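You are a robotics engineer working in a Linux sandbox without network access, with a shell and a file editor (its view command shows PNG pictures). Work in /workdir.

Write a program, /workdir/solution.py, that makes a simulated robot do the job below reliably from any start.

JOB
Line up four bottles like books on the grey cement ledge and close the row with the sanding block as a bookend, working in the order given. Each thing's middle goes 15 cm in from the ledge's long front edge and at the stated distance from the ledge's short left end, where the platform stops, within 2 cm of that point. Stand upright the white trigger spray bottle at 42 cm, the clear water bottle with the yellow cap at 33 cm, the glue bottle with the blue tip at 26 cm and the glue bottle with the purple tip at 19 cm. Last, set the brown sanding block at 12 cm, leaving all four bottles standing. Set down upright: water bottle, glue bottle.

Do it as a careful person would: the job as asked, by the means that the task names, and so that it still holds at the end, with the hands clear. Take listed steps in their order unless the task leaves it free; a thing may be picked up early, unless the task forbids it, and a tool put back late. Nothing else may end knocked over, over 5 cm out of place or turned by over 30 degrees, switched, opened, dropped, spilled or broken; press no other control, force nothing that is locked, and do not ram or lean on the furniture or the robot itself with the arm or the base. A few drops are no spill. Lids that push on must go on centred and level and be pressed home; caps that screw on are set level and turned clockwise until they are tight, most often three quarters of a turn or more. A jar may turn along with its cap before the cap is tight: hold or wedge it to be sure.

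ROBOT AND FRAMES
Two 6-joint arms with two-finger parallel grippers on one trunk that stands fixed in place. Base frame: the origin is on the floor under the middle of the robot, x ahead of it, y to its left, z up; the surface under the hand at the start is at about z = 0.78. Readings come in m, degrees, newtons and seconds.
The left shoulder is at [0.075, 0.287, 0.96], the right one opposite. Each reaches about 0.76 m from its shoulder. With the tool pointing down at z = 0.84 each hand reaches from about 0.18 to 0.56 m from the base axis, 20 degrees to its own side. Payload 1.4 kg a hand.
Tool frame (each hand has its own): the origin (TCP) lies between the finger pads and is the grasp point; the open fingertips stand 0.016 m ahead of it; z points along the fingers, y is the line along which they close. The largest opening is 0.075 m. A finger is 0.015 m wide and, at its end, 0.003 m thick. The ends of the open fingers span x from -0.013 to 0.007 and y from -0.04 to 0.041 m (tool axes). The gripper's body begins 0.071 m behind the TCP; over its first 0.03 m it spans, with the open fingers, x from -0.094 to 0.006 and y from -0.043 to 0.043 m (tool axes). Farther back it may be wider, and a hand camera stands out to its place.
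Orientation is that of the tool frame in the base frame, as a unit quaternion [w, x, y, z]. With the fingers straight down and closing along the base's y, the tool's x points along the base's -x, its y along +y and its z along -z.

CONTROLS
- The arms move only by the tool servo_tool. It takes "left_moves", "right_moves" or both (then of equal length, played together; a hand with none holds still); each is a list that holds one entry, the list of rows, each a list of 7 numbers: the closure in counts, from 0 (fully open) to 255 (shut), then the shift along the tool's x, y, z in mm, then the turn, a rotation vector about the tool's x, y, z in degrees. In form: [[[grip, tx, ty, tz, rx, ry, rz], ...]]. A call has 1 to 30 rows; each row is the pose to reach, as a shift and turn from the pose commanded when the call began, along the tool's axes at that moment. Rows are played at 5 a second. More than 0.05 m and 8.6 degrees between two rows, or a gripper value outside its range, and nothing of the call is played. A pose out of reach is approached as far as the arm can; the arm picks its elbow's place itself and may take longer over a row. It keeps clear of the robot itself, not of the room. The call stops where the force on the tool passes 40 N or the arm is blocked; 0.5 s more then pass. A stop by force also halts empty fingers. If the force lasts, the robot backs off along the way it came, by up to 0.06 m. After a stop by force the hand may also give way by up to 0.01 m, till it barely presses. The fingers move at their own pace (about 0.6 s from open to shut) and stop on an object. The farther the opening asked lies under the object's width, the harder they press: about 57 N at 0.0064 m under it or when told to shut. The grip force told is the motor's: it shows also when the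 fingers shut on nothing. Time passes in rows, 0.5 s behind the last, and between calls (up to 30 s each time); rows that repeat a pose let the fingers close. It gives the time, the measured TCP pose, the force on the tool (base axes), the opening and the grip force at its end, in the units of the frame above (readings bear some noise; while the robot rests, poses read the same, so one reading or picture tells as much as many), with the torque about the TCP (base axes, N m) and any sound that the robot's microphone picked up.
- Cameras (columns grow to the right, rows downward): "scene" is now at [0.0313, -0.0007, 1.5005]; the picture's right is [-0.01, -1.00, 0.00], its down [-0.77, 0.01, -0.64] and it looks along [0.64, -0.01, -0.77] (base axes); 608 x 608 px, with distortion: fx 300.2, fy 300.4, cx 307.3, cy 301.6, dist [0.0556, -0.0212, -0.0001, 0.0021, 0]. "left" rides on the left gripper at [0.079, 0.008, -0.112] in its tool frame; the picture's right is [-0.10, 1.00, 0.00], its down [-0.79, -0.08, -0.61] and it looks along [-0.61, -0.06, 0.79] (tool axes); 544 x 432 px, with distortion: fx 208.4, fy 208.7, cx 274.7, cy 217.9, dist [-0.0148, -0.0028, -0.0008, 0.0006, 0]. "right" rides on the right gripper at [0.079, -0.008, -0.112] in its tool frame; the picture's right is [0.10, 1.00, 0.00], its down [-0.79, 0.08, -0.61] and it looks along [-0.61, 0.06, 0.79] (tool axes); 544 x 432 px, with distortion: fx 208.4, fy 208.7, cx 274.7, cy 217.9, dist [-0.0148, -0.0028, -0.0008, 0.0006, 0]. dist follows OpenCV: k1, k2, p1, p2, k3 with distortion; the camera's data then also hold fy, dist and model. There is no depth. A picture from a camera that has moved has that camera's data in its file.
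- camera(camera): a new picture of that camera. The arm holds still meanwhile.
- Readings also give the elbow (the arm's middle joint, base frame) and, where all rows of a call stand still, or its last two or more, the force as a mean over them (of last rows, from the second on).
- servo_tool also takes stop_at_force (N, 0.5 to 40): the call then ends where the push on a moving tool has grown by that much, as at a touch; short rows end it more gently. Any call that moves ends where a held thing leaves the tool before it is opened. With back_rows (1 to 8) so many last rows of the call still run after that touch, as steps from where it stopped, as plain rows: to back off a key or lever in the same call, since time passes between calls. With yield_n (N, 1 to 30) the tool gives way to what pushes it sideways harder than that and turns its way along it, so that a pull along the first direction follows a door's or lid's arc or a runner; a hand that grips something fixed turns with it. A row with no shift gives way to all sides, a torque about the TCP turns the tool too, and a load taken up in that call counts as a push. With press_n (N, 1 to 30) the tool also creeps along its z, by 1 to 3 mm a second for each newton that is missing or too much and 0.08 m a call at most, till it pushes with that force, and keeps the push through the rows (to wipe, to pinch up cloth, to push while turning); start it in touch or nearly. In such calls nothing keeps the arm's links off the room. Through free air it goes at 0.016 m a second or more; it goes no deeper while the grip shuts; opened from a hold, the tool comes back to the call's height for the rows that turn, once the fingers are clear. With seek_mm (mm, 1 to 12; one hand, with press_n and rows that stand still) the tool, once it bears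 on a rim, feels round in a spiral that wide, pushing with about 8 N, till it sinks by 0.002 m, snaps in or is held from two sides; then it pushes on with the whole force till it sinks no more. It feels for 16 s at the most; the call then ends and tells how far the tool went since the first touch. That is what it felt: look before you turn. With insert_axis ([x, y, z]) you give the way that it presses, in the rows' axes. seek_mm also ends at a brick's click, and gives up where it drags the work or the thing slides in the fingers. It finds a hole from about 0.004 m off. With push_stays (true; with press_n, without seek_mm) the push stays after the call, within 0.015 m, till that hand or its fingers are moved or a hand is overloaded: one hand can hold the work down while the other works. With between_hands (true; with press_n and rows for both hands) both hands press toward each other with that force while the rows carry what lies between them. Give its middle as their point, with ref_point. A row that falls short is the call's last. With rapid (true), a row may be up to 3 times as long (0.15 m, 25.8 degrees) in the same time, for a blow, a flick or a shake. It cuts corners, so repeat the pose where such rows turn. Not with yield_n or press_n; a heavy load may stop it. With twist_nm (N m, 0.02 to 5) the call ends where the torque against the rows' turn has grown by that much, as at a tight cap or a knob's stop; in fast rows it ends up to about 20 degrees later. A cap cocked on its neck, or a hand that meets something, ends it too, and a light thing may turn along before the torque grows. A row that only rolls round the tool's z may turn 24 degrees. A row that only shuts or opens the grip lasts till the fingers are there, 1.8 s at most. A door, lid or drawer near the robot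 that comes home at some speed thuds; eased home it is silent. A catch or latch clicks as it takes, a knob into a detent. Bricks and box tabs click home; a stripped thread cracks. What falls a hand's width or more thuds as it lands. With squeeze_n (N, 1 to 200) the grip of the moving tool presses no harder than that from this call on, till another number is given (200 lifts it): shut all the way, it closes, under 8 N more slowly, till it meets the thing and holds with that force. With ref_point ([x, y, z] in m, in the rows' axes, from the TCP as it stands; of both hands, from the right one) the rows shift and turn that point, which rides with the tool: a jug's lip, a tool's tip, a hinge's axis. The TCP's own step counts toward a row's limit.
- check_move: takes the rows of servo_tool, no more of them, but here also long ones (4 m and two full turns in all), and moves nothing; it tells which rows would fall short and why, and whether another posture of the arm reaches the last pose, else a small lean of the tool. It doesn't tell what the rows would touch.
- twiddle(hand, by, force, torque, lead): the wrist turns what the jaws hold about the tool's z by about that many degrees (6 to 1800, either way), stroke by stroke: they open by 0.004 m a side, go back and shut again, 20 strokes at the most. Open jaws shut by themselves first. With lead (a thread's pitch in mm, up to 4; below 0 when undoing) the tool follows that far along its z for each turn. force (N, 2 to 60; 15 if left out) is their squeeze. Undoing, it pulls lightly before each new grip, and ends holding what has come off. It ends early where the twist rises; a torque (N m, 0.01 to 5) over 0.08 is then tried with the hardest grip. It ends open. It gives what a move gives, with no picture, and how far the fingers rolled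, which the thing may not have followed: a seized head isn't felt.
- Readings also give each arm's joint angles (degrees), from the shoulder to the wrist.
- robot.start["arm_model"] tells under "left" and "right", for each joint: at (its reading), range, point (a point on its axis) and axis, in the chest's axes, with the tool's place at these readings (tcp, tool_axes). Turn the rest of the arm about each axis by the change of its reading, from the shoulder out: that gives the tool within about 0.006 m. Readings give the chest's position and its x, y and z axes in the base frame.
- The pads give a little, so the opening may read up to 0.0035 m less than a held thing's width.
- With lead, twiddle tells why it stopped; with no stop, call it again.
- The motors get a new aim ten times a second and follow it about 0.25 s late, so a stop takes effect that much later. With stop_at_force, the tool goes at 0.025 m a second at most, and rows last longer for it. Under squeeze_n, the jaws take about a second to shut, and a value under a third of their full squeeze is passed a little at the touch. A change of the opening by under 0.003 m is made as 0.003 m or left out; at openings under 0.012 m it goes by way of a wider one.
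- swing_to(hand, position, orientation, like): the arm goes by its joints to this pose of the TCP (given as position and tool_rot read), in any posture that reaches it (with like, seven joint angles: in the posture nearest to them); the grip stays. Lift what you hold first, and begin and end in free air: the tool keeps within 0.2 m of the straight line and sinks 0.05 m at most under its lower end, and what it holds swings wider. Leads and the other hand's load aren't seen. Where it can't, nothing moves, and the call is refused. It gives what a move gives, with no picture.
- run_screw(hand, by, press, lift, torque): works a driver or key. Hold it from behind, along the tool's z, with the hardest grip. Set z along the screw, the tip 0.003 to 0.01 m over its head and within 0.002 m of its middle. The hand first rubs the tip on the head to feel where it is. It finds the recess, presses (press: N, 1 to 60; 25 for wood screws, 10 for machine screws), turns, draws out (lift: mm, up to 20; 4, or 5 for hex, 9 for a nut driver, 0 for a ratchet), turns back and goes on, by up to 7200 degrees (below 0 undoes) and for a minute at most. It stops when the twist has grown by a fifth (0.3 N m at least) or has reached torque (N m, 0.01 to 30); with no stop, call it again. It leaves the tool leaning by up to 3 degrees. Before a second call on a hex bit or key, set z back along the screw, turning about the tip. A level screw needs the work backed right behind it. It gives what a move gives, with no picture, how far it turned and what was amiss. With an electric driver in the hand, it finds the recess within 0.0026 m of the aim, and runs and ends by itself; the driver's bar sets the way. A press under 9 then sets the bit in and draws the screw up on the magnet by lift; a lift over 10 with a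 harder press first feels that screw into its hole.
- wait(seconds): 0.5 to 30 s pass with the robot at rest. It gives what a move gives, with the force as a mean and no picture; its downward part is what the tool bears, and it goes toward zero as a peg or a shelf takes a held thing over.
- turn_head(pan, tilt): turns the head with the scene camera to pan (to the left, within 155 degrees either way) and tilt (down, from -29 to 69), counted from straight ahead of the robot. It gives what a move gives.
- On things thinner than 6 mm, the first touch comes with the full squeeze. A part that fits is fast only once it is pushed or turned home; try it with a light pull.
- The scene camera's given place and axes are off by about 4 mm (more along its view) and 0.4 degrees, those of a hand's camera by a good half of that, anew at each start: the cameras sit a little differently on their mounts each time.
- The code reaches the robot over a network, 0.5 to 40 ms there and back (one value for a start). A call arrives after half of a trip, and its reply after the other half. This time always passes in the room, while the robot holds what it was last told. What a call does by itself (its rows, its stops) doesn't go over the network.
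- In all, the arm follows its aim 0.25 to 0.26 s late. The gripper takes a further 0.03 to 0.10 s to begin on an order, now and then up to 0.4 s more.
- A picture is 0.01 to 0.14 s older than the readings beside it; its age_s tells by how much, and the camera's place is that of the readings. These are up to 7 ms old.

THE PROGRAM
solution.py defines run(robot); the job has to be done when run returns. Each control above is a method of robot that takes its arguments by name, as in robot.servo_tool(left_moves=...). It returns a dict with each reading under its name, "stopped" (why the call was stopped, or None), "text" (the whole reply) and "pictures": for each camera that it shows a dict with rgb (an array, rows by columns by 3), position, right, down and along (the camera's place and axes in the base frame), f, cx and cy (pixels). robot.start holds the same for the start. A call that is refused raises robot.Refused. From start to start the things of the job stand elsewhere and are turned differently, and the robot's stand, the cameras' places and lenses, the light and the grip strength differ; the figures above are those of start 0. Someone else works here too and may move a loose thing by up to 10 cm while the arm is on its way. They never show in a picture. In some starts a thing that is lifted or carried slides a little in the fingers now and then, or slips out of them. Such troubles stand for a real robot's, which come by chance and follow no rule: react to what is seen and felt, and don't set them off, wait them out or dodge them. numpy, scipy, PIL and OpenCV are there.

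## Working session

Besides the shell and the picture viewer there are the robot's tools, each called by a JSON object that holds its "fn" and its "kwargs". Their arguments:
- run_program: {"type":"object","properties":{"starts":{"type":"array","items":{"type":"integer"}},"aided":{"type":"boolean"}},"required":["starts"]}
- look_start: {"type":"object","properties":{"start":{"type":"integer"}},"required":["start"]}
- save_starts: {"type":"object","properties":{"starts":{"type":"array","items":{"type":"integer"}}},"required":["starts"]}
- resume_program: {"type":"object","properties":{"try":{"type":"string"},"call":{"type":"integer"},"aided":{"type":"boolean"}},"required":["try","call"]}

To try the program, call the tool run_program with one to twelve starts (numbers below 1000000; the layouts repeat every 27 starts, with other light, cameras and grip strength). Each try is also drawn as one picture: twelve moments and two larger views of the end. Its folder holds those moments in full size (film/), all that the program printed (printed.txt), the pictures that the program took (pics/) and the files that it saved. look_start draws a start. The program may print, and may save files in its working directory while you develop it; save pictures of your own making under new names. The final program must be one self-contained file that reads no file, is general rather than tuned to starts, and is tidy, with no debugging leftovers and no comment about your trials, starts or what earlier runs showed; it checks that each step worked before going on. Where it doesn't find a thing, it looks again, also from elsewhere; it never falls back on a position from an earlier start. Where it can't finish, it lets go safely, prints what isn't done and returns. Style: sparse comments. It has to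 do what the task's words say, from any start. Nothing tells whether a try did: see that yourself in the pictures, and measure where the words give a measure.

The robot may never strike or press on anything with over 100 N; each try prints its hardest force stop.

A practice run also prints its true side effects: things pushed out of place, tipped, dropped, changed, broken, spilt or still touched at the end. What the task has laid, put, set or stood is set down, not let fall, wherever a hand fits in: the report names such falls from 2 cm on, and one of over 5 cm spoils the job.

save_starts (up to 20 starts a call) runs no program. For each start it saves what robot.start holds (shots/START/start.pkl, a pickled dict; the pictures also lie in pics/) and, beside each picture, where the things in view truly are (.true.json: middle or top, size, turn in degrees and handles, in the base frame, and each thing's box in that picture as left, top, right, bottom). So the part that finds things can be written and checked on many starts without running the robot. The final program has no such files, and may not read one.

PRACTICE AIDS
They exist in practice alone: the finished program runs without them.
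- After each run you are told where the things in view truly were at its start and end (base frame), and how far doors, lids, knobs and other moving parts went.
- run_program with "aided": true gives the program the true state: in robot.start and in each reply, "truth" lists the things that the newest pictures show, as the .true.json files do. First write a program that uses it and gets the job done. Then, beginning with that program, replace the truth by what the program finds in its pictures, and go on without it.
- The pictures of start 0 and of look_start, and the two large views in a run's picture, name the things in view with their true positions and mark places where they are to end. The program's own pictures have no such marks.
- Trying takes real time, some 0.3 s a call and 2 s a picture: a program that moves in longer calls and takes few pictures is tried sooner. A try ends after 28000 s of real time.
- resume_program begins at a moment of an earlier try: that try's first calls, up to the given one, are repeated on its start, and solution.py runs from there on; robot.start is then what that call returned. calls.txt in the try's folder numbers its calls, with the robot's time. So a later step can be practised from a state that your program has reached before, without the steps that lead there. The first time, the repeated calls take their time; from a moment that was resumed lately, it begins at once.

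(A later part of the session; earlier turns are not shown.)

```bash
cd /workdir && cat build.sh && ./build.sh final && wc solution.py && grep -c "SPY\|truth\|pickle" solution.py; cat solution.py | sed -n 1,420p
```

```text
#!/bin/bash
cd /workdir
cat src/a_head.py src/b_shapes.py src/c_plan.py src/d_view.py src/e_arm.py src/f_job.py > final.py
if [ "$1" = final ]; then cp final.py solution.py; else
python - <<'P'
s=open('final.py').read()+open('spy2.py').read().replace('exec(HOOKS)',open('hooks.py').read())
open('solution.py','w').write(s)
P
fi
python -c "import ast;ast.parse(open('solution.py').read())"
 1177  7492 62518 solution.py
0
"""Lines up four bottles and a sanding block on the ledge. Metres, degrees, base frame."""
from collections import namedtuple

import cv2
import numpy as np
from scipy import ndimage, optimize, sparse
from scipy.interpolate import BSpline
from scipy.sparse.csgraph import dijkstra
from scipy.spatial.transform import Rotation

TOP = 0.78
ROW_DEPTH = 0.15
ROW = {'spray': 0.42, 'water': 0.33, 'blue': 0.26, 'purple': 0.19, 'block': 0.12}
TITLE = {'spray': 'spray bottle', 'water': 'water bottle', 'blue': 'blue-tipped glue bottle',
         'purple': 'purple-tipped glue bottle', 'block': 'sanding block'}
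LIFT = 0.017
RANDOM = np.random.default_rng(0)


class Trouble(Exception):
    pass


def wrap(angle, period=360):
    return (angle + period / 2) % period - period / 2


def about_z(angle):
    c, s = np.cos(np.radians(angle)), np.sin(np.radians(angle))
    return np.stack([c, -s, 0 * c, s, c, 0 * c, 0 * c, 0 * c, 0 * c + 1], -1).reshape(np.shape(angle) + (3, 3))


# ---------------------------------------------------------------- the things

# A way to hold a thing: TCP height, its shift toward the wrist, the tool's pitch from straight down,
# its headings counted from the thing's long axis, the width gripped, the opening and length of the way in.
Hold = namedtuple('Hold', 'z back pitch headings width opening way')


def placed(points, pose):
    return points[:, :3] @ about_z(-pose[2]) + [*pose[:2], TOP]


class Solid:
    """A thing's shape in cm: pieces of (squareness, shift, rings), a ring being (height, half length, half width)."""
    CELL = 0.004
    LOW = np.array([-0.16, 0.0, -0.02])

    def __init__(self, pieces, paints, reach, balls, period, weight, holds):
        self.pieces, self.reach, self.balls = pieces, reach / 100, np.array(balls) / 100
        self.period, self.weight, self.holds = period, weight, holds
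        x, y, z = (np.mgrid[:81, :41, :101] * self.CELL + self.LOW[:, None, None, None]) * 100
        inside, bands = np.zeros(x.shape, bool), []
        for power, shift, rings in pieces:
            zs, a, b = np.transpose(rings)
            a, b = np.interp(z, zs, a) + 0.15, np.interp(z, zs, b) + 0.15
            inside |= (z >= zs[0] - 0.2) & (z <= zs[-1] + 0.2) & (np.abs((x - shift) / a) ** power + (y / b) ** power <= 1)
            rings = [(zs[0], 0.01, 0.01), *rings, (zs[-1], 0.01, 0.01)]
            bands += [self.band(power, shift, low, high) for low, high in zip(rings, rings[1:])]
        edt = ndimage.distance_transform_edt
        self.field = ((edt(~inside) - edt(inside)) * self.CELL).astype(np.float32)
        self.skin, self.patches = RANDOM.permutation(np.vstack(bands)), {}
        for paint, where in paints.items():
            patch = self.skin[where(*self.skin[:, :3].T * 100)]
            self.patches[paint] = patch[:3000] * np.repeat([1, max(1, len(patch) / 3000)], 3)
        self.tint, self.round = next(iter(paints)), reach < 2

    @staticmethod
    def band(power, shift, low, high):
        """Evenly spread surface points between two rings, each with its normal scaled by its area."""
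        outline = about_z(np.linspace(0, 360, 241))[:, :2, 0]
        outline /= (np.abs(outline) ** power).sum(1, keepdims=True) ** (1 / power)
        arc = np.r_[0, np.cumsum(np.linalg.norm(np.diff(outline * np.maximum(low, high)[1:], axis=0), axis=1))]
        count = int(arc[-1] * np.linalg.norm(np.subtract(high, low)) * 70) + 12

        def at(s, t):
            z, a, b = (np.array(low) + t[:, None] * np.subtract(high, low)).T
            x, y = (np.interp(s % 1 * arc[-1], arc, v) for v in outline.T)
            return np.stack([shift + a * x, b * y, z], -1) / 100

        s, t = np.arange(count) * 0.618034, (np.arange(count) + 0.5) / count
        normals = np.cross(at(s + 1e-3, t) - at(s - 1e-3, t), at(s, t + 1e-3) - at(s, t - 1e-3)) / 4e-6 / count
        return np.c_[at(s, t), normals]

    def in_sight(self, pose, eye):
        """The part of the thing's bright patch that faces the eye."""
        patch = self.patches[self.tint]
        ray = about_z(-pose[2]) @ (eye - [*pose[:2], TOP]) - patch[:, :3]
        ray /= np.linalg.norm(ray, axis=1, keepdims=True)
        facing = (patch[:, 3:] * ray).sum(1) / np.linalg.norm(patch[:, 3:], axis=1)
        way = patch[:, :3] + [0, 0, TOP] + np.arange(0.012, 0.1, 0.006)[:, None, None] * ray
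        return patch[(facing > -0.2) & ((self.distance(way, (0, 0, 0)).min(0) > -0.005) | (len(self.pieces) == 1))]

    def distance(self, points, pose):
        x, y = points[..., 0] - pose[0], points[..., 1] - pose[1]
        near = (x * x + y * y < 0.159 ** 2) & (points[..., 2] < TOP + 0.37)
        x, y, z = x[near], y[near], np.maximum(points[..., 2][near] - TOP, 0)
        c, s = np.cos(np.radians(pose[2])), np.sin(np.radians(pose[2]))
        cell = [((v - low) / self.CELL + 0.5).astype(int) for v, low in zip((c * x + s * y, np.abs(c * y - s * x), z), self.LOW)]
        out = np.full(near.shape, 0.1, np.float32)
        out[near] = self.field[tuple(cell)]
        return out


def glue_bottle(tint):
    return Solid(
        pieces=[(2.3, 0, [(0, 3.2, 2.0), (0.9, 3.3, 2.1), (9.7, 3.3, 2.1), (11.3, 2.4, 1.75), (13.0, 1.2, 1.2),
                          (13.2, 1.38, 1.38), (14.8, 1.38, 1.38), (14.9, 0.63, 0.63), (17.5, 0.26, 0.26)])],
        paints={tint: lambda x, y, z: z > 13.15,
                'dark': lambda x, y, z: (abs(x) < 2.95) & np.where(y > 0, abs(z - 4.95) < 3.75, abs(z - 7.35) < 0.35)},
        reach=1.5, balls=[(x, 0, z, 2.2) for x in (-1.2, 1.2) for z in (1, 8)], period=180, weight=2.4,
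        holds=[Hold(0.142 + 0.005 * np.cos(np.radians(p)), 0, p, range(0, 180, 15), 0.028, 0.054, 0.07) for p in (35, 50, 65, 78)])


SOLID = {
    'spray': Solid(
        pieces=[(2.4, 0, [(0, 5.1, 2.7), (1, 5.3, 2.9), (10.5, 5.3, 2.9), (14, 4.0, 2.4), (18.5, 1.35, 1.35), (20.8, 1.35, 1.35),
                          (20.9, 1.6, 1.6), (22.7, 1.6, 1.6), (22.8, 1.0, 1.0), (23.8, 1.0, 1.0)]),
                (6, 0.85, [(23.8, 3.55, 1.25), (27, 3.55, 1.25)]), (6, -2.9, [(22.6, 1.0, 1.25), (26, 1.0, 1.25)]),
                (4, 5.1, [(25.3, 0.7, 0.8), (26.9, 0.7, 0.8)]), (3, 3.9, [(20.4, 0.5, 0.6), (23.8, 0.5, 0.6)])],
        paints={'teal': lambda x, y, z: (z > 20.85) & (z < 23.7) & (abs(x) < 1.7) | (z > 20) & (x > np.where(z < 23.7, 3, 4.42))},
        reach=2.1, balls=[(x, 0, z, 3) for x in (-2.5, 0, 2.5) for z in (1, 9)] + [(x, 0, 24, 1.8) for x in (-2.5, 1, 4.3)],
        period=360, weight=7,
        holds=[Hold(0.253, 0, p, (0, 180), 0.025, 0.06, 0.09) for p in (35, 50, 62)] +
              [Hold(0.253, 0, 78, (0,), 0.025, 0.06, 0.09)] + [Hold(0.192, 0.008, p, (-90, 90), 0.029, 0.046, 0.05) for p in (89, 82)]),
    'water': Solid(
        pieces=[(2, 0, [(0, 3.0, 3.0), (0.8, 3.2, 3.2), (12.5, 3.2, 3.2), (19.3, 1.25, 1.25), (19.6, 1.52, 1.52), (21.6, 1.52, 1.52)])],
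        paints={'yellow': lambda x, y, z: z > 19.55},
        reach=1.5, balls=[(0, 0, z, 3.2) for z in (1, 7, 12.5)], period=15, weight=3.8,
        holds=[Hold(0.205 + 0.004 * np.cos(np.radians(p)), 0, p, (0,), 0.031, 0.058, 0.07) for p in (35, 50, 65, 78)]),
    'blue': glue_bottle('blue'),
    'purple': glue_bottle('purple'),
    'block': Solid(
        pieces=[(14, 0, [(0, 5.5, 3.1), (3, 5.5, 3.1)])],
        paints={'cork': lambda x, y, z: z > 0.01},
        reach=4, balls=[(x, y, 1.5, 1.5) for x in (-4.1, 0, 4.1) for y in (-1.7, 1.7)], period=180, weight=0.5,
        holds=[Hold(0.022, back, p, (0,), 0.062, 0.075, 0.06) for p in (15, 28, 40) for back in (0.012, 0.027)]),
}


# ---------------------------------------------------------------- the arms' geometry
# A hand's pose is (x, y, z, heading, pitch); a thing's pose is (x, y, yaw).

BASE = {'left': np.array([0.06, 0.3, 0.96]), 'right': np.array([0.06, -0.3, 0.96])}
PARK = {'left': np.array([0.25, 0.45, 1.12, 30, 45]), 'right': np.array([0.25, -0.48, 1.12, -30, 45])}
SHOULDER, UPPER_ARM, FOREARM, FOREARM_BEND, LINK = 0.02, 0.264, 0.2523, 0.24, 0.074
WRIST = np.array([-0.0442, 0.0, -0.1665])
JOINT_LOW, JOINT_HIGH = np.array([-110, -70, 20, -88, -82, -118]), np.array([110, 118, 175, 88, 82, 118])
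FINGER_BALLS = np.array([(-0.2, 0, 1.1, 0.7), (-0.3, 0.1, -0.6, 0.9), (-2, 0.3, -0.5, 0.9), (-0.8, 0.3, -2.4, 1.4), (-3.4, 0.5, -2.3, 1.3),
                         (-5.9, 0.8, -3.9, 1.1), (-0.8, 1.1, -5.2, 1.6), (-3.6, 1.1, -5.2, 1.6), (-6.2, 1.2, -5.8, 1.4),
                         (-8.3, 1.4, -6.2, 1.1)]) / 100
BODY_BALLS = np.array([(x, y, -8.3, 1.7) for x in (-7.9, -4.4, -0.9) for y in (-2.8, 2.8)] +
                      [(-7.9, 0, -8.3, 1.7), (-0.9, 0, -8.3, 1.7), (-4.4, 0, -11, 3.2), (-4.4, 0, -14, 3.2), (-4.4, 0, -17.5, 3.8),
                       (1, 0, -13, 1.6), (4.2, 0, -13, 1.6), (8.3, 0, -12.4, 2.3)]) / 100
ARM_RADII = [0.042] * 3 + [0.04] * 6
BAD = 30


def tool_axes(pose):
    h, p = np.radians(pose[..., 3]), np.radians(pose[..., 4])
    ch, sh, cp, sp = np.cos(h), np.sin(h), np.cos(p), np.sin(p)
    return np.stack([-cp * ch, -sh, sp * ch, -cp * sh, ch, sp * sh, -sp, 0 * h, -cp], -1).reshape(h.shape + (3, 3))


def posture(hand, p, axes):
    """Joint angles, the stretch of the arm, and points along it."""
    wrist = p + axes @ WRIST
    w = wrist - BASE[hand]
    swing = np.arctan2(w[..., 1], w[..., 0])
    c, s, z = np.cos(swing), np.sin(swing), axes[..., 2]

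    def way(angle):
        return np.stack([np.sin(angle) * c, np.sin(angle) * s, np.cos(angle)], -1)

    dip = np.pi / 2 - np.arctan2(z[..., 2], z[..., 0] * c + z[..., 1] * s)
    side = np.arcsin(np.clip(z[..., 1] * c - z[..., 0] * s, -1, 1))
    r, h = np.hypot(w[..., 0], w[..., 1]) - SHOULDER - LINK * np.sin(dip), w[..., 2] - LINK * np.cos(dip)
    stretch = np.hypot(r, h)
    bend = np.arccos(np.clip((stretch ** 2 - UPPER_ARM ** 2 - FOREARM ** 2) / (2 * UPPER_ARM * FOREARM), -1, 1))
    lean = np.arctan2(r, h) - np.arctan2(FOREARM * np.sin(bend), UPPER_ARM + FOREARM * np.cos(bend))
    normal = way(dip + np.pi / 2)
    roll = np.arctan2((normal * axes[..., 1]).sum(-1), (normal * axes[..., 0]).sum(-1))
    joints = np.stack([swing, lean, bend + FOREARM_BEND, dip - lean - bend - FOREARM_BEND, side, roll], -1)
    elbow = BASE[hand] + SHOULDER * way(0 * c + np.pi / 2) + UPPER_ARM * way(lean)
    knee = wrist - LINK * way(dip)
    points = [wrist - 0.02 * normal, wrist - 0.055 * normal] + [knee + (elbow - knee) * t for t in np.linspace(0, 1, 7)]
    return np.degrees(joints), stretch, np.stack(points, -2)


def arm_balls(p, axes, arm_points, opening):
    finger = FINGER_BALLS + [0, opening / 2, 0, 0]
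    balls = np.vstack([finger, finger * [1, -1, 1, 1], BODY_BALLS])
    centres = p[..., None, :] + balls[:, :3] @ np.swapaxes(axes, -1, -2)
    return np.concatenate([centres, arm_points], -2), np.r_[balls[:, 3], ARM_RADII]


def thing_balls(name, poses):
    balls = SOLID[name].balls
    centres = balls[:, :3] @ about_z(-poses[..., 2]) + [0, 0, TOP + LIFT / 2]
    centres[..., :2] += poses[..., None, :2]
    return centres, balls[:, 3]


def squeeze(slack, comfort, least):
    """Cost of too little slack: none above comfort, 6 at the least, and soon BAD below it."""
    x = np.maximum(comfort - slack, 0) / (comfort - least)
    return 6 * x ** 2 + 150 * np.maximum(x - 1, 0)


# ---------------------------------------------------------------- planning

class Room:
    """What is in the way: the ledge, the robot's plate, the things, and a map of low clutter."""

    def __init__(self, corner, things, clutter=None):
        self.corner, self.things, self.clutter = corner, dict(things), clutter

    def without(self, *names):
        return Room(self.corner, {k: v for k, v in self.things.items() if k not in names}, self.clutter)

    def having(self, things):
        return Room(self.corner, {**self.things, **things}, self.clutter)

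    def gap(self, centres, radii):
        gap = np.full(centres.shape[:-1], 0.1, np.float32)
        for name, pose in self.things.items():
            gap = np.minimum(gap, SOLID[name].distance(centres, pose))
        return (gap - radii).min(-1)

    def arm_cost(self, hand, poses, opening):
        axes = tool_axes(poses)
        joints, stretch, arm = posture(hand, poses[..., :3], axes)
        slack = np.minimum(joints - JOINT_LOW, JOINT_HIGH - joints).min(-1)
        cost = np.array(squeeze(slack, 16, 5) + squeeze(-stretch, -0.465, -0.503))
        ok = cost < 5 * BAD
        centres, radii = arm_balls(poses[ok][:, :3], axes[ok], arm[ok], opening)
        x, y, z = np.moveaxis(centres, -1, 0)
        ledge = np.maximum(z - TOP, np.maximum(self.corner[0] - x, y - self.corner[1])) - radii
        ledge[:, :2 * len(FINGER_BALLS)] += 0.02
        plate = np.maximum(x - 0.16, z - 0.895) - radii
        gap = np.minimum(self.gap(centres, radii), np.minimum(ledge, plate).min(-1))
        cost[ok] += squeeze(gap, 0.035, 0.01)
        return cost

    def thing_cost(self, name, poses):
        centres, radii = thing_balls(name, poses)
        inward = np.minimum(poses[..., 0] - self.corner[0], self.corner[1] - poses[..., 1])
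        cost = squeeze(self.gap(centres, radii), 0.03, -0.002 if name == 'block' else 0.006) + squeeze(inward, 0.075, 0.015)
        if self.clutter is not None:
            cost += self.clutter.cost(centres[..., SOLID[name].balls[:, 2] < 0.02, :], radii[0])
        return cost

    def grasp_cost(self, hand, poses, hold):
        way = np.stack([backed_off(poses, d) for d in (0, hold.way / 2, hold.way)])
        return self.arm_cost(hand, way, hold.opening).max(0)


def backed_off(pose, distance):
    out = np.array(pose, float)
    out[..., :3] -= distance * tool_axes(out)[..., 2]
    return out


def grasp_pose(hold, x, y, heading):
    h = np.radians(heading)
    return np.stack(np.broadcast_arrays(x - hold.back * np.cos(h), y - hold.back * np.sin(h), TOP + hold.z, heading, hold.pitch), -1)


def path_length(paths):
    steps = np.diff(paths, axis=-2)
    return np.sqrt((steps[..., :3] ** 2).sum(-1) + ((steps[..., 3:] * 0.002) ** 2).sum(-1))


def route(cost, knots, spread, tries=60, rounds=10):
    """Bends a spline between the first and last knot into free space; gives it and its cost along the way."""
    n = len(knots)
    basis = BSpline.design_matrix(np.linspace(0, 1, 36), np.r_[0, 0, np.linspace(0, 1, n - 1), 1, 1], 2).toarray()
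    for scale in np.geomspace(1, 0.12, rounds):
        noise = ndimage.gaussian_filter1d(RANDOM.normal(size=(tries,) + knots.shape), 0.7, axis=1) * spread * scale
        noise[0] = noise[:, 0] = noise[:, -1] = 0
        paths = basis @ (knots + noise)
        costs = cost(paths)
        total = (path_length(paths) * (2 + costs[:, 1:] + costs[:, :-1])).sum(-1) + 0.1 * costs.max(-1)
        best = total.argmin()
        knots = knots + noise[best]
        if costs[best].max() == 0 and best == 0:
            break
    return paths[best], costs[best]


Move = namedtuple('Move', 'name hand hold turn path cost')


class Carries:
    """All low carries of one thing on a lattice of places and headings, for each hand and hold."""
    STEP = 0.015
    HEADINGS = np.arange(-120, 121, 15)

    def __init__(self, room, name, anchor):
        self.name, self.solid, self.room = name, SOLID[name], room.without(name)
        front, left = room.corner
        self.x = anchor[0] + self.STEP * np.arange(np.ceil((front + 0.02 - anchor[0]) / self.STEP), (front + 0.49 - anchor[0]) / self.STEP)
        self.y = anchor[1] + self.STEP * np.arange(np.ceil((left - 0.74 - anchor[1]) / self.STEP), (left - 0.03 - anchor[1]) / self.STEP)
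        self.yaws = np.arange(0, self.solid.period, 15)
        self.places = np.stack(np.meshgrid(self.x, self.y, self.yaws, indexing='ij'), -1)
        self.standing = self.room.thing_cost(name, self.places)
        self.nodes = np.stack(np.meshgrid(self.x, self.y, self.HEADINGS, indexing='ij'), -1)
        index = np.arange(self.nodes[..., 0].size).reshape(self.nodes.shape[:3])
        pairs = [(index[1:], index[:-1], 1), (index[:, 1:], index[:, :-1], 1), (index[..., 1:], index[..., :-1], 1.5),
                 (index[1:, 1:], index[:-1, :-1], 1.41), (index[1:, :-1], index[:-1, 1:], 1.41)]
        self.edges = [np.concatenate([np.broadcast_to(p[k], p[0].shape).ravel() for p in pairs]) for k in range(3)]
        self.tables = {}

    def yaw_index(self, yaw):
        return np.round(yaw / 15).astype(int) % len(self.yaws)

    def table(self, hand, hold):
        if (hand, hold) not in self.tables:
            poses = grasp_pose(hold, *np.moveaxis(self.nodes, -1, 0))
            carry = np.concatenate([self.room.arm_cost(hand, part, hold.width) for part in np.array_split(poses + [0, 0, LIFT, 0, 0], 6)])
            grasp = np.full(carry.shape, np.inf)
            spots = carry < BAD
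            spots[1::2] = spots[:, 1::2] = False
            grasp[spots] = self.room.grasp_cost(hand, poses[spots], hold)
            self.tables[hand, hold] = carry, grasp
        return self.tables[hand, hold]

    def ends(self, hand, hold, turn, pose):
        """The headings at which the thing can be held at this pose, and their costs."""
        miss = wrap(pose[2] + turn - self.HEADINGS, self.solid.period) * (self.solid.period > 15)
        cost = self.room.grasp_cost(hand, grasp_pose(hold, pose[0], pose[1], self.HEADINGS + miss), hold)
        return self.HEADINGS + miss, np.where((miss >= -7.5) & (miss < 7.5) & (cost < BAD), cost, np.inf)

    def cell(self, pose):
        return np.abs(self.x - pose[0]).argmin(), np.abs(self.y - pose[1]).argmin()

    def spread(self, pose, shunned=()):
        """For each way to hold the thing at this pose: the cost of carrying it from there to every node."""
        shape, size = self.nodes.shape[:3], self.nodes[..., 0].size
        sources = np.ravel_multi_index((*self.cell(pose), np.arange(len(self.HEADINGS))), shape)
        found = []
        for hand in BASE:
            for hold in self.solid.holds:
                for turn in hold.headings:
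                    headings, start = self.ends(hand, hold, turn, pose)
                    usable = np.isfinite(start)
                    if not usable.any() or (hand, hold, turn) in shunned:
                        continue
                    cost = (self.table(hand, hold)[0] + self.standing[..., self.yaw_index(self.HEADINGS - turn)]).ravel()
                    cost[sources[usable]] = np.minimum(cost[sources[usable]], BAD - 1)
                    a, b, length = self.edges
                    free = (cost[a] < BAD) & (cost[b] < BAD)
                    a, b = a[free], b[free]
                    weights = length[free] * self.STEP * (5 + 5 * (cost[a] + cost[b]))
                    graph = sparse.csr_matrix((np.r_[weights, weights, start[usable] + 1e-6],
                                               (np.r_[a, b, np.full(usable.sum(), size)], np.r_[b, a, sources[usable]])), (size + 1,) * 2)
                    total, before = dijkstra(graph, indices=size, return_predecessors=True)
                    found.append((hand, hold, turn, headings, total[:-1].reshape(shape).astype(np.float32), before))
        return found

    def set_down_costs(self, found):
        """The least cost of ending such a carry at each place and yaw."""
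        best = np.full(self.standing.shape, np.inf)
        for hand, hold, turn, _, total, _ in found:
            cost = total + self.table(hand, hold)[1]
            for k, yaw in enumerate(self.yaw_index(self.HEADINGS - turn)):
                best[..., yaw] = np.minimum(best[..., yaw], cost[..., k])
        return (best + self.standing).ravel()

    def best_move(self, found, start, goal):
        i, j = self.cell(goal)
        options = []
        for hand, hold, turn, headings, total, before in found:
            ends, cost = self.ends(hand, hold, turn, goal)
            k = (cost + total[i, j]).argmin()
            options.append((cost[k] + total[i, j, k], len(options), k, ends[k]))
        if not options or np.isinf(min(options)[0]):
            return None
        cost, which, k, heading = min(options)
        hand, hold, turn, headings, total, before = found[which]
        trail = [np.ravel_multi_index((i, j, k), total.shape)]
        while before[trail[-1]] != total.size:
            trail.append(before[trail[-1]])
        inner = self.nodes.reshape(-1, 3)[trail[-2:0:-1]]
        path = np.vstack([[*start[:2], headings[trail[-1] % len(headings)]], inner, [*goal[:2], heading]])
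        return Move(self.name, hand, hold, turn, path, cost)


def swept(moves):
    """Balls that fill the space which these moves need."""
    out = [np.zeros((0, 4))]
    for m in moves:
        path = np.vstack([m.path[::2], m.path[-1]])
        poses = grasp_pose(m.hold, *path.T)
        poses = np.vstack([poses, backed_off(poses[[0, -1]], m.hold.way)])
        axes = tool_axes(poses)
        for centres, radii in (arm_balls(poses[:, :3], axes, posture(m.hand, poses[:, :3], axes)[2], m.hold.opening),
                               thing_balls(m.name, path - [0, 0, m.turn])):
            out.append(np.c_[centres.reshape(-1, 3), np.tile(radii, len(centres))])
    return np.vstack(out)


Study = namedtuple('Study', 'places there back cost moves')


class Planner:
    """Chooses the next carry: to the row, to a place for a new grip, or out of the way."""
    PER_MOVE, TIGHT, STUCK = 4, 24, 150

    def __init__(self, goals):
        self.goals, self.known, self.shunned = goals, {}, {name: set() for name in goals}

    def shun(self, move):
        self.shunned[move.name].add((move.hand, move.hold, move.turn))
        self.known.clear()

    def study(self, room, name):
        """For each place the cost of carrying the thing there, and on to its goal; and the best one or two moves to the goal."""
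        key = (name, *[(k, *np.round(v / [0.004, 0.004, 4])) for k, v in sorted(room.things.items())])
```

```bash
cd /workdir && sed -n 420,800p solution.py
```

```text
            if len(self.known) > 24:
                self.known.pop(next(iter(self.known)))
            start, goal = room.things[name], self.goals[name]
            carries = Carries(room, name, goal)
            back = carries.set_down_costs(carries.spread(goal))
            outward = carries.spread(start, self.shunned[name])
            there, moves = carries.set_down_costs(outward), [carries.best_move(outward, start, goal)]
            places, cost = carries.places.reshape(-1, 3), moves[0].cost if moves[0] else np.inf
            if (there + back).min() + self.PER_MOVE < cost:
                spot, cost = places[(there + back).argmin()], (there + back).min() + self.PER_MOVE
                moves = [carries.best_move(outward, start, spot), carries.best_move(carries.spread(spot), spot, goal)]
            cost, moves = (cost + self.PER_MOVE, moves) if all(moves) and cost < self.STUCK else (self.STUCK, [])
            self.known[key] = Study(places, there, back, cost, moves)

    def ahead(self, room, names):
        return room.having({n: self.goals[n] for n in names})

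    def schedule(self, room, names):
        return [self.study(self.ahead(room, names[:i]), n) for i, n in enumerate(names)]

    def aside(self, room, name, back, moves, limit):
        """The cost and the move that sets a thing down clear of these moves, if one costs less than the limit."""
        study, start, balls, spot = self.study(room, name), room.things[name], swept(moves), None
        cost = np.where(np.linalg.norm(study.places[:, :2] - self.goals[name][:2], axis=1) < 0.035, np.inf, study.there + back)
        for k in np.argsort(cost)[:1500]:
            if cost[k] >= limit:
                break
            total = cost[k] + 2 * squeeze((SOLID[name].distance(balls[:, :3], study.places[k]) - balls[:, 3]).min(initial=1), 0.04, 0.01)
            if total < limit:
                limit, spot = total, study.places[k]
        if spot is None:
            return np.inf, None
        carries = Carries(room, name, self.goals[name])
        return limit, carries.best_move(carries.spread(start, self.shunned[name]), start, spot)

    def reopen(self, room, done, name, plan):
        """A move that takes the last thing out of the row again, if it is the row that boxes this thing in."""
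        for k in range(1, len(done) + 1):
            freeing = self.aside(room.without(*done[-k:]), name, plan.back, [], min(self.TIGHT, plan.cost - 15))[1]
            if freeing:
                return self.aside(room, done[-1], self.study(room, done[-1]).back, [freeing], BAD)[1]
        return None

    def next_move(self, room, todo):
        plans = self.schedule(room, todo)
        least, best = sum(plan.cost for plan in plans) - 2, None
        for i, name in enumerate(todo):
            rest = sum(plan.cost for plan in plans[i + 1:]) + 2 * self.PER_MOVE
            if i == 0 or rest + i * self.PER_MOVE + 3 * (i + 2) > least:
                continue
            earlier = self.schedule(room.without(name), todo[:i])
            rest += sum(plan.cost for plan in earlier)
            cost, move = self.aside(room, name, plans[i].back, [m for plan in earlier for m in plan.moves], least - rest)
            if move:
                least, best = rest + cost, move
        for name, plan in zip(todo, plans):
            if plan.cost > self.TIGHT and (not best or best.name == name and best.cost > self.TIGHT):
                best = self.reopen(room, [n for n in self.goals if n not in todo], name, plan) or best
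        return best or next(iter(plans[0].moves), None)
# ---------------------------------------------------------------- seeing

# Each paint as its hue, the leeway, a hue along which it stands out, and how far it does so.
PAINTS = {'blue': (221, 15, 221, 0.36), 'purple': (272, 22, 272, 0.24), 'yellow': (52, 20, 115, 0.12),
          'teal': (180, 20, 180, 0.24), 'cork': (31, 14, 30, 0.28)}


def blur(image, sigma):
    return cv2.GaussianBlur(image.astype(np.float32), (0, 0), sigma)


class View:
    """A picture and its camera."""

    def __init__(self, picture):
        self.rgb = np.ascontiguousarray(picture['rgb'], np.uint8)
        self.p = np.array(picture['position'], float)
        u, _, vt = np.linalg.svd(np.array([picture['right'], picture['down'], picture['along']], float).T)
        self.axes = u @ vt
        self.f = np.array([picture['f'], picture.get('fy', picture['f'])], float)
        self.c = np.array([picture['cx'], picture['cy']], float)
        self.dist = np.array(picture.get('dist', [0] * 5), float)
        self.hidden = np.zeros(self.rgb.shape[:2], np.uint8)
        self.maps, self.far = {}, self.p[2] > 1.35
        colours = self.rgb[::3, ::3].reshape(-1, 3).astype(float)
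        colours, cast = colours[(colours.min(-1) > 40) & (colours.max(-1) < 245)], np.ones(3)
        for _ in range(4):
            plain = colours[np.ptp(colours / cast, axis=-1) < 0.25 * (colours / cast).max(-1)]
            if len(plain) > 50:
                cast = np.median(plain / plain.mean(-1, keepdims=True), axis=0)
        self.image = (self.rgb * [1.03, 1.0, 0.96] / cast).astype(np.float32)

    def project(self, points):
        q = (points - self.p) @ self.axes
        depth = np.maximum(q[..., 2], 1e-3)
        x, y = q[..., 0] / depth, q[..., 1] / depth
        k1, k2, p1, p2, k3 = self.dist
        r2 = np.minimum(x * x + y * y, 3.5)
        g = 1 + r2 * (k1 + r2 * (k2 + r2 * k3))
        return np.stack([x * g + 2 * p1 * x * y + p2 * (r2 + 2 * x * x), y * g + p1 * (r2 + 2 * y * y) + 2 * p2 * x * y], -1) * self.f + self.c

    def sample(self, image, points):
        uv = self.project(points).astype(np.float32).reshape(-1, points.shape[-2], 2)
        values = [cv2.remap(image, part, None, cv2.INTER_LINEAR) for part in np.array_split(uv, len(uv) // 30000 + 1)]
        return np.concatenate(values).reshape(points.shape[:-1] + image.shape[2:])

    def hide(self, centres, radii):
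        for centre, radius in zip(centres, radii):
            ray = centre - self.p
            if ray @ self.axes[:, 2] > 0.8 * radius and np.linalg.norm(ray) > 1.1 * radius:
                a = np.linalg.svd(ray[None])[2][1:] * radius / np.sqrt(1 - radius ** 2 / (ray @ ray))
                rim = centre + about_z(np.arange(0, 360, 30))[:, :2, 0] @ a
                cv2.fillConvexPoly(self.hidden, cv2.convexHull(self.project(rim).clip(-2000, 2000).astype(np.int32)), 1)

    def paint(self, name):
        """From -1 to 1: how much of each pixel has this paint; 0 where the robot may cover it."""
        if name not in self.maps:
            hue, saturation, value = cv2.split(cv2.cvtColor(blur(self.image, 0.6), cv2.COLOR_RGB2HSV))
            if name == 'dark':
                core = value < np.median(value) * np.where((saturation > 0.25) & (abs(hue - 245) < 45), 1.1, 0.65)
            else:
                centre, leeway, axis, least = PAINTS[name]
                core = (saturation * value * np.cos(np.radians(hue - axis)) > least * (value + 5)) & (abs(wrap(hue - centre)) < leeway)
            core = ndimage.binary_opening(core, np.ones((2, 2)))
            near = ndimage.binary_dilation(core, iterations=2)
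            inner, outer = (blur(self.image * m[..., None], 1.3) / (blur(m, 1.3)[..., None] + 1e-9) for m in (core, ~near))
            share = ((self.image - outer) * (inner - outer)).sum(-1) / (((inner - outer) ** 2).sum(-1) + 1)
            share = np.where(ndimage.binary_erosion(core), 1, np.clip(share, 0, 1) * near)
            covered = (self.hidden > 0) & (self.far | (ndimage.minimum_filter(value, 3) < 75))
            self.maps[name] = blur(np.where(covered & (self.far | (share < 0.5)), 0, 2 * share - 1), 0.5)
        return self.maps[name]

    def likeness(self, paint, patch, poses, count=None):
        """For poses (x, y, yaw, rise) of a patch: the pixels that have its paint less those that don't, and all of them."""
        turn = about_z(-poses[:, 2])
        points = patch[:count, :3] @ turn + np.c_[poses[:, :2], TOP + poses[:, 3]][:, None]
        ray = self.p - points
        area = np.maximum((patch[:count, 3:] @ turn * ray).sum(-1), 0) / np.maximum(-ray @ self.axes[:, 2], 0.05) ** 3
        area *= self.f.prod() * len(patch) / points.shape[1]
        return (area * self.sample(self.paint(paint), points)).sum(-1), np.maximum(area.sum(-1), 20)

    def track(self, name, pose, doubt):
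        """The best matching (x, y, yaw, rise) near a pose, from -1 to 1 how well it matches, and its size in pixels."""
        solid, pose = SOLID[name], np.r_[pose[:3], 0]
        doubt = np.array(doubt) * [1, 1, not solid.round, 1]
        patch, free = solid.in_sight(pose, self.p), np.diag(doubt)[doubt > 0]
        tries, best, scale = RANDOM.normal(size=(600, len(free))) * 1.2, np.zeros(len(free)), 0.4
        steps = np.vstack([best, np.indices((3,) * len(free)).reshape(len(free), -1).T - 1])
        for attempt in range(30):
            match, size = self.likeness(solid.tint, patch, pose + tries @ free, 900 if attempt else 80)
            k = (match - 0.015 * size.mean() * (tries ** 2).sum(-1)).argmax()
            best, scale = tries[k], scale if k else scale / 2
            tries = best + steps * scale
            if scale < 0.04:
                break
        return pose + best @ free, match[k] / size[k], size[k]

    def search(self, name, low, high, strict=True):
        """The pose within a rectangle of the ledge where the thing stands out best, and how well; if strict, a label must show."""
        solid = SOLID[name]
        step, ring = solid.reach / 3, np.hypot(*np.mgrid[-6:7, -6:7]).round() == 6
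        grid = np.stack(np.meshgrid(*[np.arange(a - 6 * step, b + 6 * step, step) for a, b in zip(low, high)], indexing='ij'), -1)
        options, found = [], []
        for yaw in [0] if solid.round else range(0, solid.period, 15):
            patch = solid.in_sight([*grid.mean((0, 1)), yaw], self.p)
            match = np.array([np.divide(*self.likeness(solid.tint, patch, np.c_[row, np.tile([yaw, 0], (len(row), 1))], 60)) for row in grid])
            around = np.maximum(ndimage.maximum_filter(match, footprint=ring), 0)[6:-6, 6:-6]
            score = match[6:-6, 6:-6] - around
            peaks = np.argwhere(score == ndimage.maximum_filter(score, 9))
            options += [(score[i, j], around[i, j], [*grid[i + 6, j + 6], yaw]) for i, j in peaks if score[i, j] > -0.3]
        for _, around, pose in sorted(options)[-8:]:
            pose, match, size = self.track(name, pose, [0.008, 0.008, 10, 0])
            pose[2], label = self.label(solid, pose) if 'dark' in solid.patches else (pose[2], None)
            if match - around > 0.2 and (label is None or label > 0.12 or not strict):
                found.append(((match - around + (label or 0)) * size, list(pose[:3]), match - around))
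        _, pose, quality = max(found, default=(0, [0, 0, 0], 0))
        return np.array(pose), quality

    def label(self, solid, pose):
        """The yaw at which the dark label matches best, and up to 1 how well."""
        yaws = np.arange(0, 360, 5)
        poses = np.array([(pose[0] + dx, pose[1], yaw, 0) for yaw in yaws for dx in (-0.002, 0, 0.002)])
        match, size = self.likeness('dark', solid.patches['dark'], poses, 1500)
        match = ndimage.gaussian_filter1d(match.reshape(-1, 3).max(1), 1.5, mode='wrap')
        return yaws[match.argmax()], match.max() / size.max()

    def shows(self, room, name):
        """Whether neither the robot nor another thing hides the thing's bright patch."""
        points = placed(SOLID[name].in_sight(room.things[name], self.p)[:80], room.things[name])
        rays = points + np.linspace(0.02, 0.4 if self.far else 0.9, 40)[:, None, None] * (self.p - points)
        free = room.without(name).gap(np.swapaxes(rays, 0, 1), 0) > 0
        clear = cv2.erode(1 - self.hidden, np.ones((13, 13)), borderValue=0)
        ahead = (points - self.p) @ self.axes[:, 2] > 0.05
        return free.mean() > 0.7 and (ahead & (self.sample(clear, points) > 0)).mean() > 0.9

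    def bearing(self, name, pose):
        """The ray, in the camera's axes, to the thing's bright patch, and where that should be; None if it isn't near."""
        found, quality, size = self.track(name, pose, [0.012, 0.012, 3, 0.008])
        middle = SOLID[name].in_sight(pose, self.p).mean(0, keepdims=True)
        ray, point = placed(middle, found)[0] + [0, 0, found[3]] - self.p, placed(middle, pose)[0]
        if quality < 0.2 or size < 30 or np.linalg.norm(self.p + ray - point) > 0.035:
            return None
        return ray @ self.axes / np.linalg.norm(ray), point

    def corner(self):
        """Where the ledge's front edge meets its left end; the slab's front is darker than all around it."""
        def rise(points, marks):
            seen = np.where(self.sample(self.hidden, points) > 0, np.nan, self.sample(self.image, points).mean(-1))
            slope = ndimage.gaussian_filter1d(seen, 2, axis=0, order=1) / (ndimage.gaussian_filter1d(seen, 5, axis=0) + 10)
            slope = np.median(np.nan_to_num(slope), axis=1)
            return marks[slope.argmax()], slope.max()

        x, y = np.arange(0.21, 0.6, 0.001), np.arange(0.1, 0.65, 0.001)
        front, sure = rise(np.stack(np.broadcast_arrays(x[:, None], np.arange(-0.3, 0.25, 0.005), TOP), -1), x)
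        left, surer = rise(np.stack(np.broadcast_arrays(front, y[:, None], TOP - np.arange(0.01, 0.028, 0.002)), -1), y)
        return np.array([front, left]) if min(sure, surer) > 0.05 else None

    def edges(self):
        """Each straight edge as the normal of its plane through the camera, and its length in pixels."""
        lens = np.array([[self.f[0], 0, self.c[0]], [0, self.f[1], self.c[1]], [0, 0, 1]])
        grey = blur(np.sqrt(self.rgb.mean(-1) * 255), 0.7)
        grey = np.clip((cv2.undistort(grey, lens, self.dist) - 40) * 1.25, 0, 255).astype(np.uint8)
        usable = cv2.erode(cv2.undistort(1 - self.hidden, lens, self.dist), np.ones((9, 9)), borderValue=0)
        found = cv2.createLineSegmentDetector(cv2.LSD_REFINE_STD, 0.7, 0.6, 0.8).detect(grey)[0]
        ends = np.zeros((0, 2, 2)) if found is None else found.reshape(-1, 2, 2).astype(float)
        length, middle = np.linalg.norm(ends[:, 0] - ends[:, 1], axis=1), ends.mean(1).astype(int)
        keep = (length > 14) & (usable[middle[:, 1].clip(0, len(grey) - 1), middle[:, 0].clip(0, grey.shape[1] - 1)] > 0)
        rays = np.concatenate([(ends[keep] - self.c) / self.f, np.ones((keep.sum(), 2, 1))], -1) @ self.axes.T
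        normals = np.cross(rays[:, 0], rays[:, 1])
        return normals / np.linalg.norm(normals, axis=1, keepdims=True), length[keep]

    def misalignment(self, doubt):
        """The small turn that lines the picture's edges up with the room's axes, and its covariance."""
        normals, length = self.edges()
        noise, doubt = np.radians(0.25) + 0.25 / length, np.radians(doubt)
        steps = np.linspace(-2.2, 2.2, 17) * doubt
        turns = np.stack(np.meshgrid(steps, steps, steps), -1).reshape(-1, 3)
        miss = np.abs(Rotation.from_rotvec(turns).as_matrix() @ normals.T).min(1) / noise
        turn = turns[((np.sqrt(length) / (1 + (miss / 1.5) ** 2)).sum(-1) - 2 * (turns ** 2).sum(-1) / doubt ** 2).argmax()]
        for _ in range(12):
            turned = Rotation.from_rotvec(turn).apply(normals)
            axis = np.abs(turned).argmin(1)
            miss, slope = turned[np.arange(len(axis)), axis], np.cross(turned, np.eye(3)[axis])
            weight = 1 / noise ** 2 / (1 + (miss / noise / 1.5) ** 2) ** 2
            covariance = np.linalg.inv(slope.T @ (slope * weight[:, None]) + np.eye(3) / doubt ** 2)
            turn = turn - covariance @ (slope.T @ (weight * miss) + turn / doubt ** 2)
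        return turn, covariance


class Clutter:
    """Whatever else lies on the ledge: it stands out from the stripes that run along the ledge."""
    CELL, SHAPE = 0.004, (130, 225)

    def __init__(self, corner):
        self.origin = corner - [0, 0.03 + self.CELL * self.SHAPE[1]]
        self.taken = np.zeros(self.SHAPE, bool)

    def cells(self, places):
        return tuple(np.moveaxis(((places - self.origin) / self.CELL).round().astype(int).clip(0, np.subtract(self.SHAPE, 1)), -1, 0))

    def update(self, view, things):
        points = np.dstack([*(np.indices(self.SHAPE) * self.CELL + self.origin[:, None, None]), np.full(self.SHAPE, TOP)])
        covered = view.sample(view.hidden, points) > 0
        for name, pose in things.items():
            rays = placed(SOLID[name].skin[:4000], pose) - view.p
            covered[self.cells(view.p[:2] + rays[:, :2] * (TOP - view.p[2]) / rays[:, 2:])] = True
        covered = ndimage.binary_dilation(covered, iterations=6)
        seen = np.ma.array(np.log(view.sample(view.image, points) + 8), mask=np.dstack([covered] * 3))
        change = (seen - np.ma.median(seen, axis=1, keepdims=True)).filled(0)
        odd = (change.mean(-1) > 0.33) | (change.mean(-1) < -0.55) | (change.std(-1) > 0.11)
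        self.taken = np.where(covered, self.taken, ndimage.binary_opening(odd, np.ones((3, 3))))
        self.room_left = ndimage.distance_transform_edt(np.pad(~self.taken, ((0, 1), (0, 0)))) * self.CELL

    def cost(self, centres, radius):
        return np.minimum(squeeze(self.room_left[self.cells(centres[..., :2])].min(-1) - radius, 0.025, 0.006), 0.7 * BAD)


# ---------------------------------------------------------------- moving

GIVE = np.degrees(1 / np.array([80, 80, 80, 10, 10, 10]))
DRAG = np.array([0.2, 0.5, 0.35, 0.26, 0.2, 0.28])
# How far off may be: the six joints' zeros, the camera's turn and place on the hand, the arm's place in the scene.
DOUBTS = np.array([0.7, 1.6, 1.6, 2.6, 2, 2, 0.25, 0.25, 0.25, 0.0015, 0.002, 0.0015, 0.004, 0.003])


def tool_at(hand, joints):
    swing, lean, bend, nod, side, roll = np.radians(np.moveaxis(joints, -1, 0))[..., None]
    out, up = np.concatenate([np.cos(swing), np.sin(swing), 0 * swing], -1), np.array([0, 0, 1])

    def way(angle):
        return np.sin(angle) * out + np.cos(angle) * up

    dip = lean + bend + nod
    wrist = BASE[hand] + SHOULDER * out + UPPER_ARM * way(lean) + FOREARM * way(lean + bend - FOREARM_BEND) + LINK * way(dip)
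    z, normal = way(dip) * np.cos(side) + np.cross(up, out) * np.sin(side), way(dip + np.pi / 2)
    x = normal * np.cos(roll) - np.cross(z, normal) * np.sin(roll)
    axes = np.stack([x, np.cross(z, x), z], -1)
    return wrist - axes @ WRIST, axes


def sag(hand, joints):
    """How far each joint gives per newton hanging from the tool."""
    z = tool_at(hand, joints[..., None, :] + 0.01 * np.eye(7, 6))[0][..., 2]
    return (z[..., :6] - z[..., 6:]) / np.radians(0.01) * GIVE


def tool_read(reply, hand):
    w, x, y, z = reply[hand + '_tool_rot']
    return np.array(reply[hand + '_position']), Rotation.from_quat([x, y, z, w]).as_matrix()


class Calibration:
    """Where a hand truly is, learned from what its camera sees."""

    def __init__(self, hand, p, axes, view):
        self.hand, self.home = hand, posture(hand, p, axes)[0]
        self.mount = axes.T @ (view.p - p), axes.T @ view.axes
        self.errors, self.sightings = np.zeros(len(DOUBTS)), []

    def tool(self, joints, errors=None):
        errors = self.errors if errors is None else errors
        p, axes = tool_at(self.hand, joints + errors[:6])
        return p + np.r_[errors[12:], 0], axes

    def joints_for(self, poses):
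        return posture(self.hand, poses[..., :3] - np.r_[self.errors[12:], 0], tool_axes(poses))[0] - self.errors[:6]

    def cameras(self, joints, errors):
        p, axes = self.tool(joints, errors)
        return p + axes @ (self.mount[0] + errors[9:12]), axes @ Rotation.from_rotvec(errors[6:9], degrees=True).as_matrix() @ self.mount[1]

    def learn(self, view, tests):
        def misses(errors):
            at_home = tool_at(self.hand, self.home + np.outer([0, 1], errors[:6]))[0]
            seen = [test(p, axes) for (_, test), p, axes in zip(self.sightings, *self.cameras(joints, errors))]
            return np.concatenate([errors / DOUBTS, (at_home[1] - at_home[0]) / 0.005, *[w * s / (1 + s @ s / 6) ** 0.35 for w, s in zip(weights, seen)]])

        self.sightings = self.sightings[-50:] + [(view.joints, test) for test in tests]
        joints = np.array([q for q, _ in self.sightings])
        weights = 0.4 + 0.6 * 0.9 ** np.arange(len(joints))[::-1]
        self.errors = optimize.least_squares(misses, self.errors, x_scale=DOUBTS, ftol=1e-3).x
        view.p, view.axes = self.cameras(view.joints, self.errors)

    def level(self, view, opening):
        """Sets a picture straight by the room's edges, and learns from that."""
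        axes = view.axes @ self.mount[1].T
        p = view.p - axes @ self.mount[0]
        view.joints, _, arm = posture(self.hand, p, axes)
        view.hide(*arm_balls(p, axes, arm, opening))
        view.p, view.axes = self.cameras(view.joints, self.errors)
        turn, covariance = view.misalignment(3 if len(self.sightings) < 3 else 1.5)
        straight = Rotation.from_rotvec(turn).as_matrix() @ view.axes
        weights = np.linalg.cholesky(np.linalg.inv(covariance + np.radians(0.25) ** 2 * np.eye(3))).T
        self.learn(view, [lambda p, axes: weights @ (axes @ straight.T - straight @ axes.T)[[2, 0, 1], [1, 2, 0]] / 2])
        return view

    def sight(self, view, marks):
        """Learns from points whose places are known and whose rays, in the camera's axes, were seen."""
        def test(ray, point):
            return lambda p, axes: np.cross(axes @ ray, point - p) / (0.002 + 0.005 * np.linalg.norm(point - p))

        self.learn(view, [test(*mark) for mark in marks])


class Arm:
    """One arm. Its joints are soft, so each is told to go ahead by what load and friction will take."""

    def __init__(self, robot, hand):
        self.robot, self.hand = robot, hand
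        view = View(robot.start['pictures'][hand])
        self.calibration = Calibration(hand, *tool_read(robot.start, hand), view)
        self.trim, self.sense, self.load = np.zeros(6), np.zeros(6), 0.0
        self.opening, self.stopped = 0.075, None
        self.note(robot.start)
        self.calibration.level(view, self.width)
        self.resync(0)

    def note(self, reply):
        self.joints, self.width = posture(self.hand, *tool_read(reply, self.hand))[0], reply[self.hand + '_grip_width']
```

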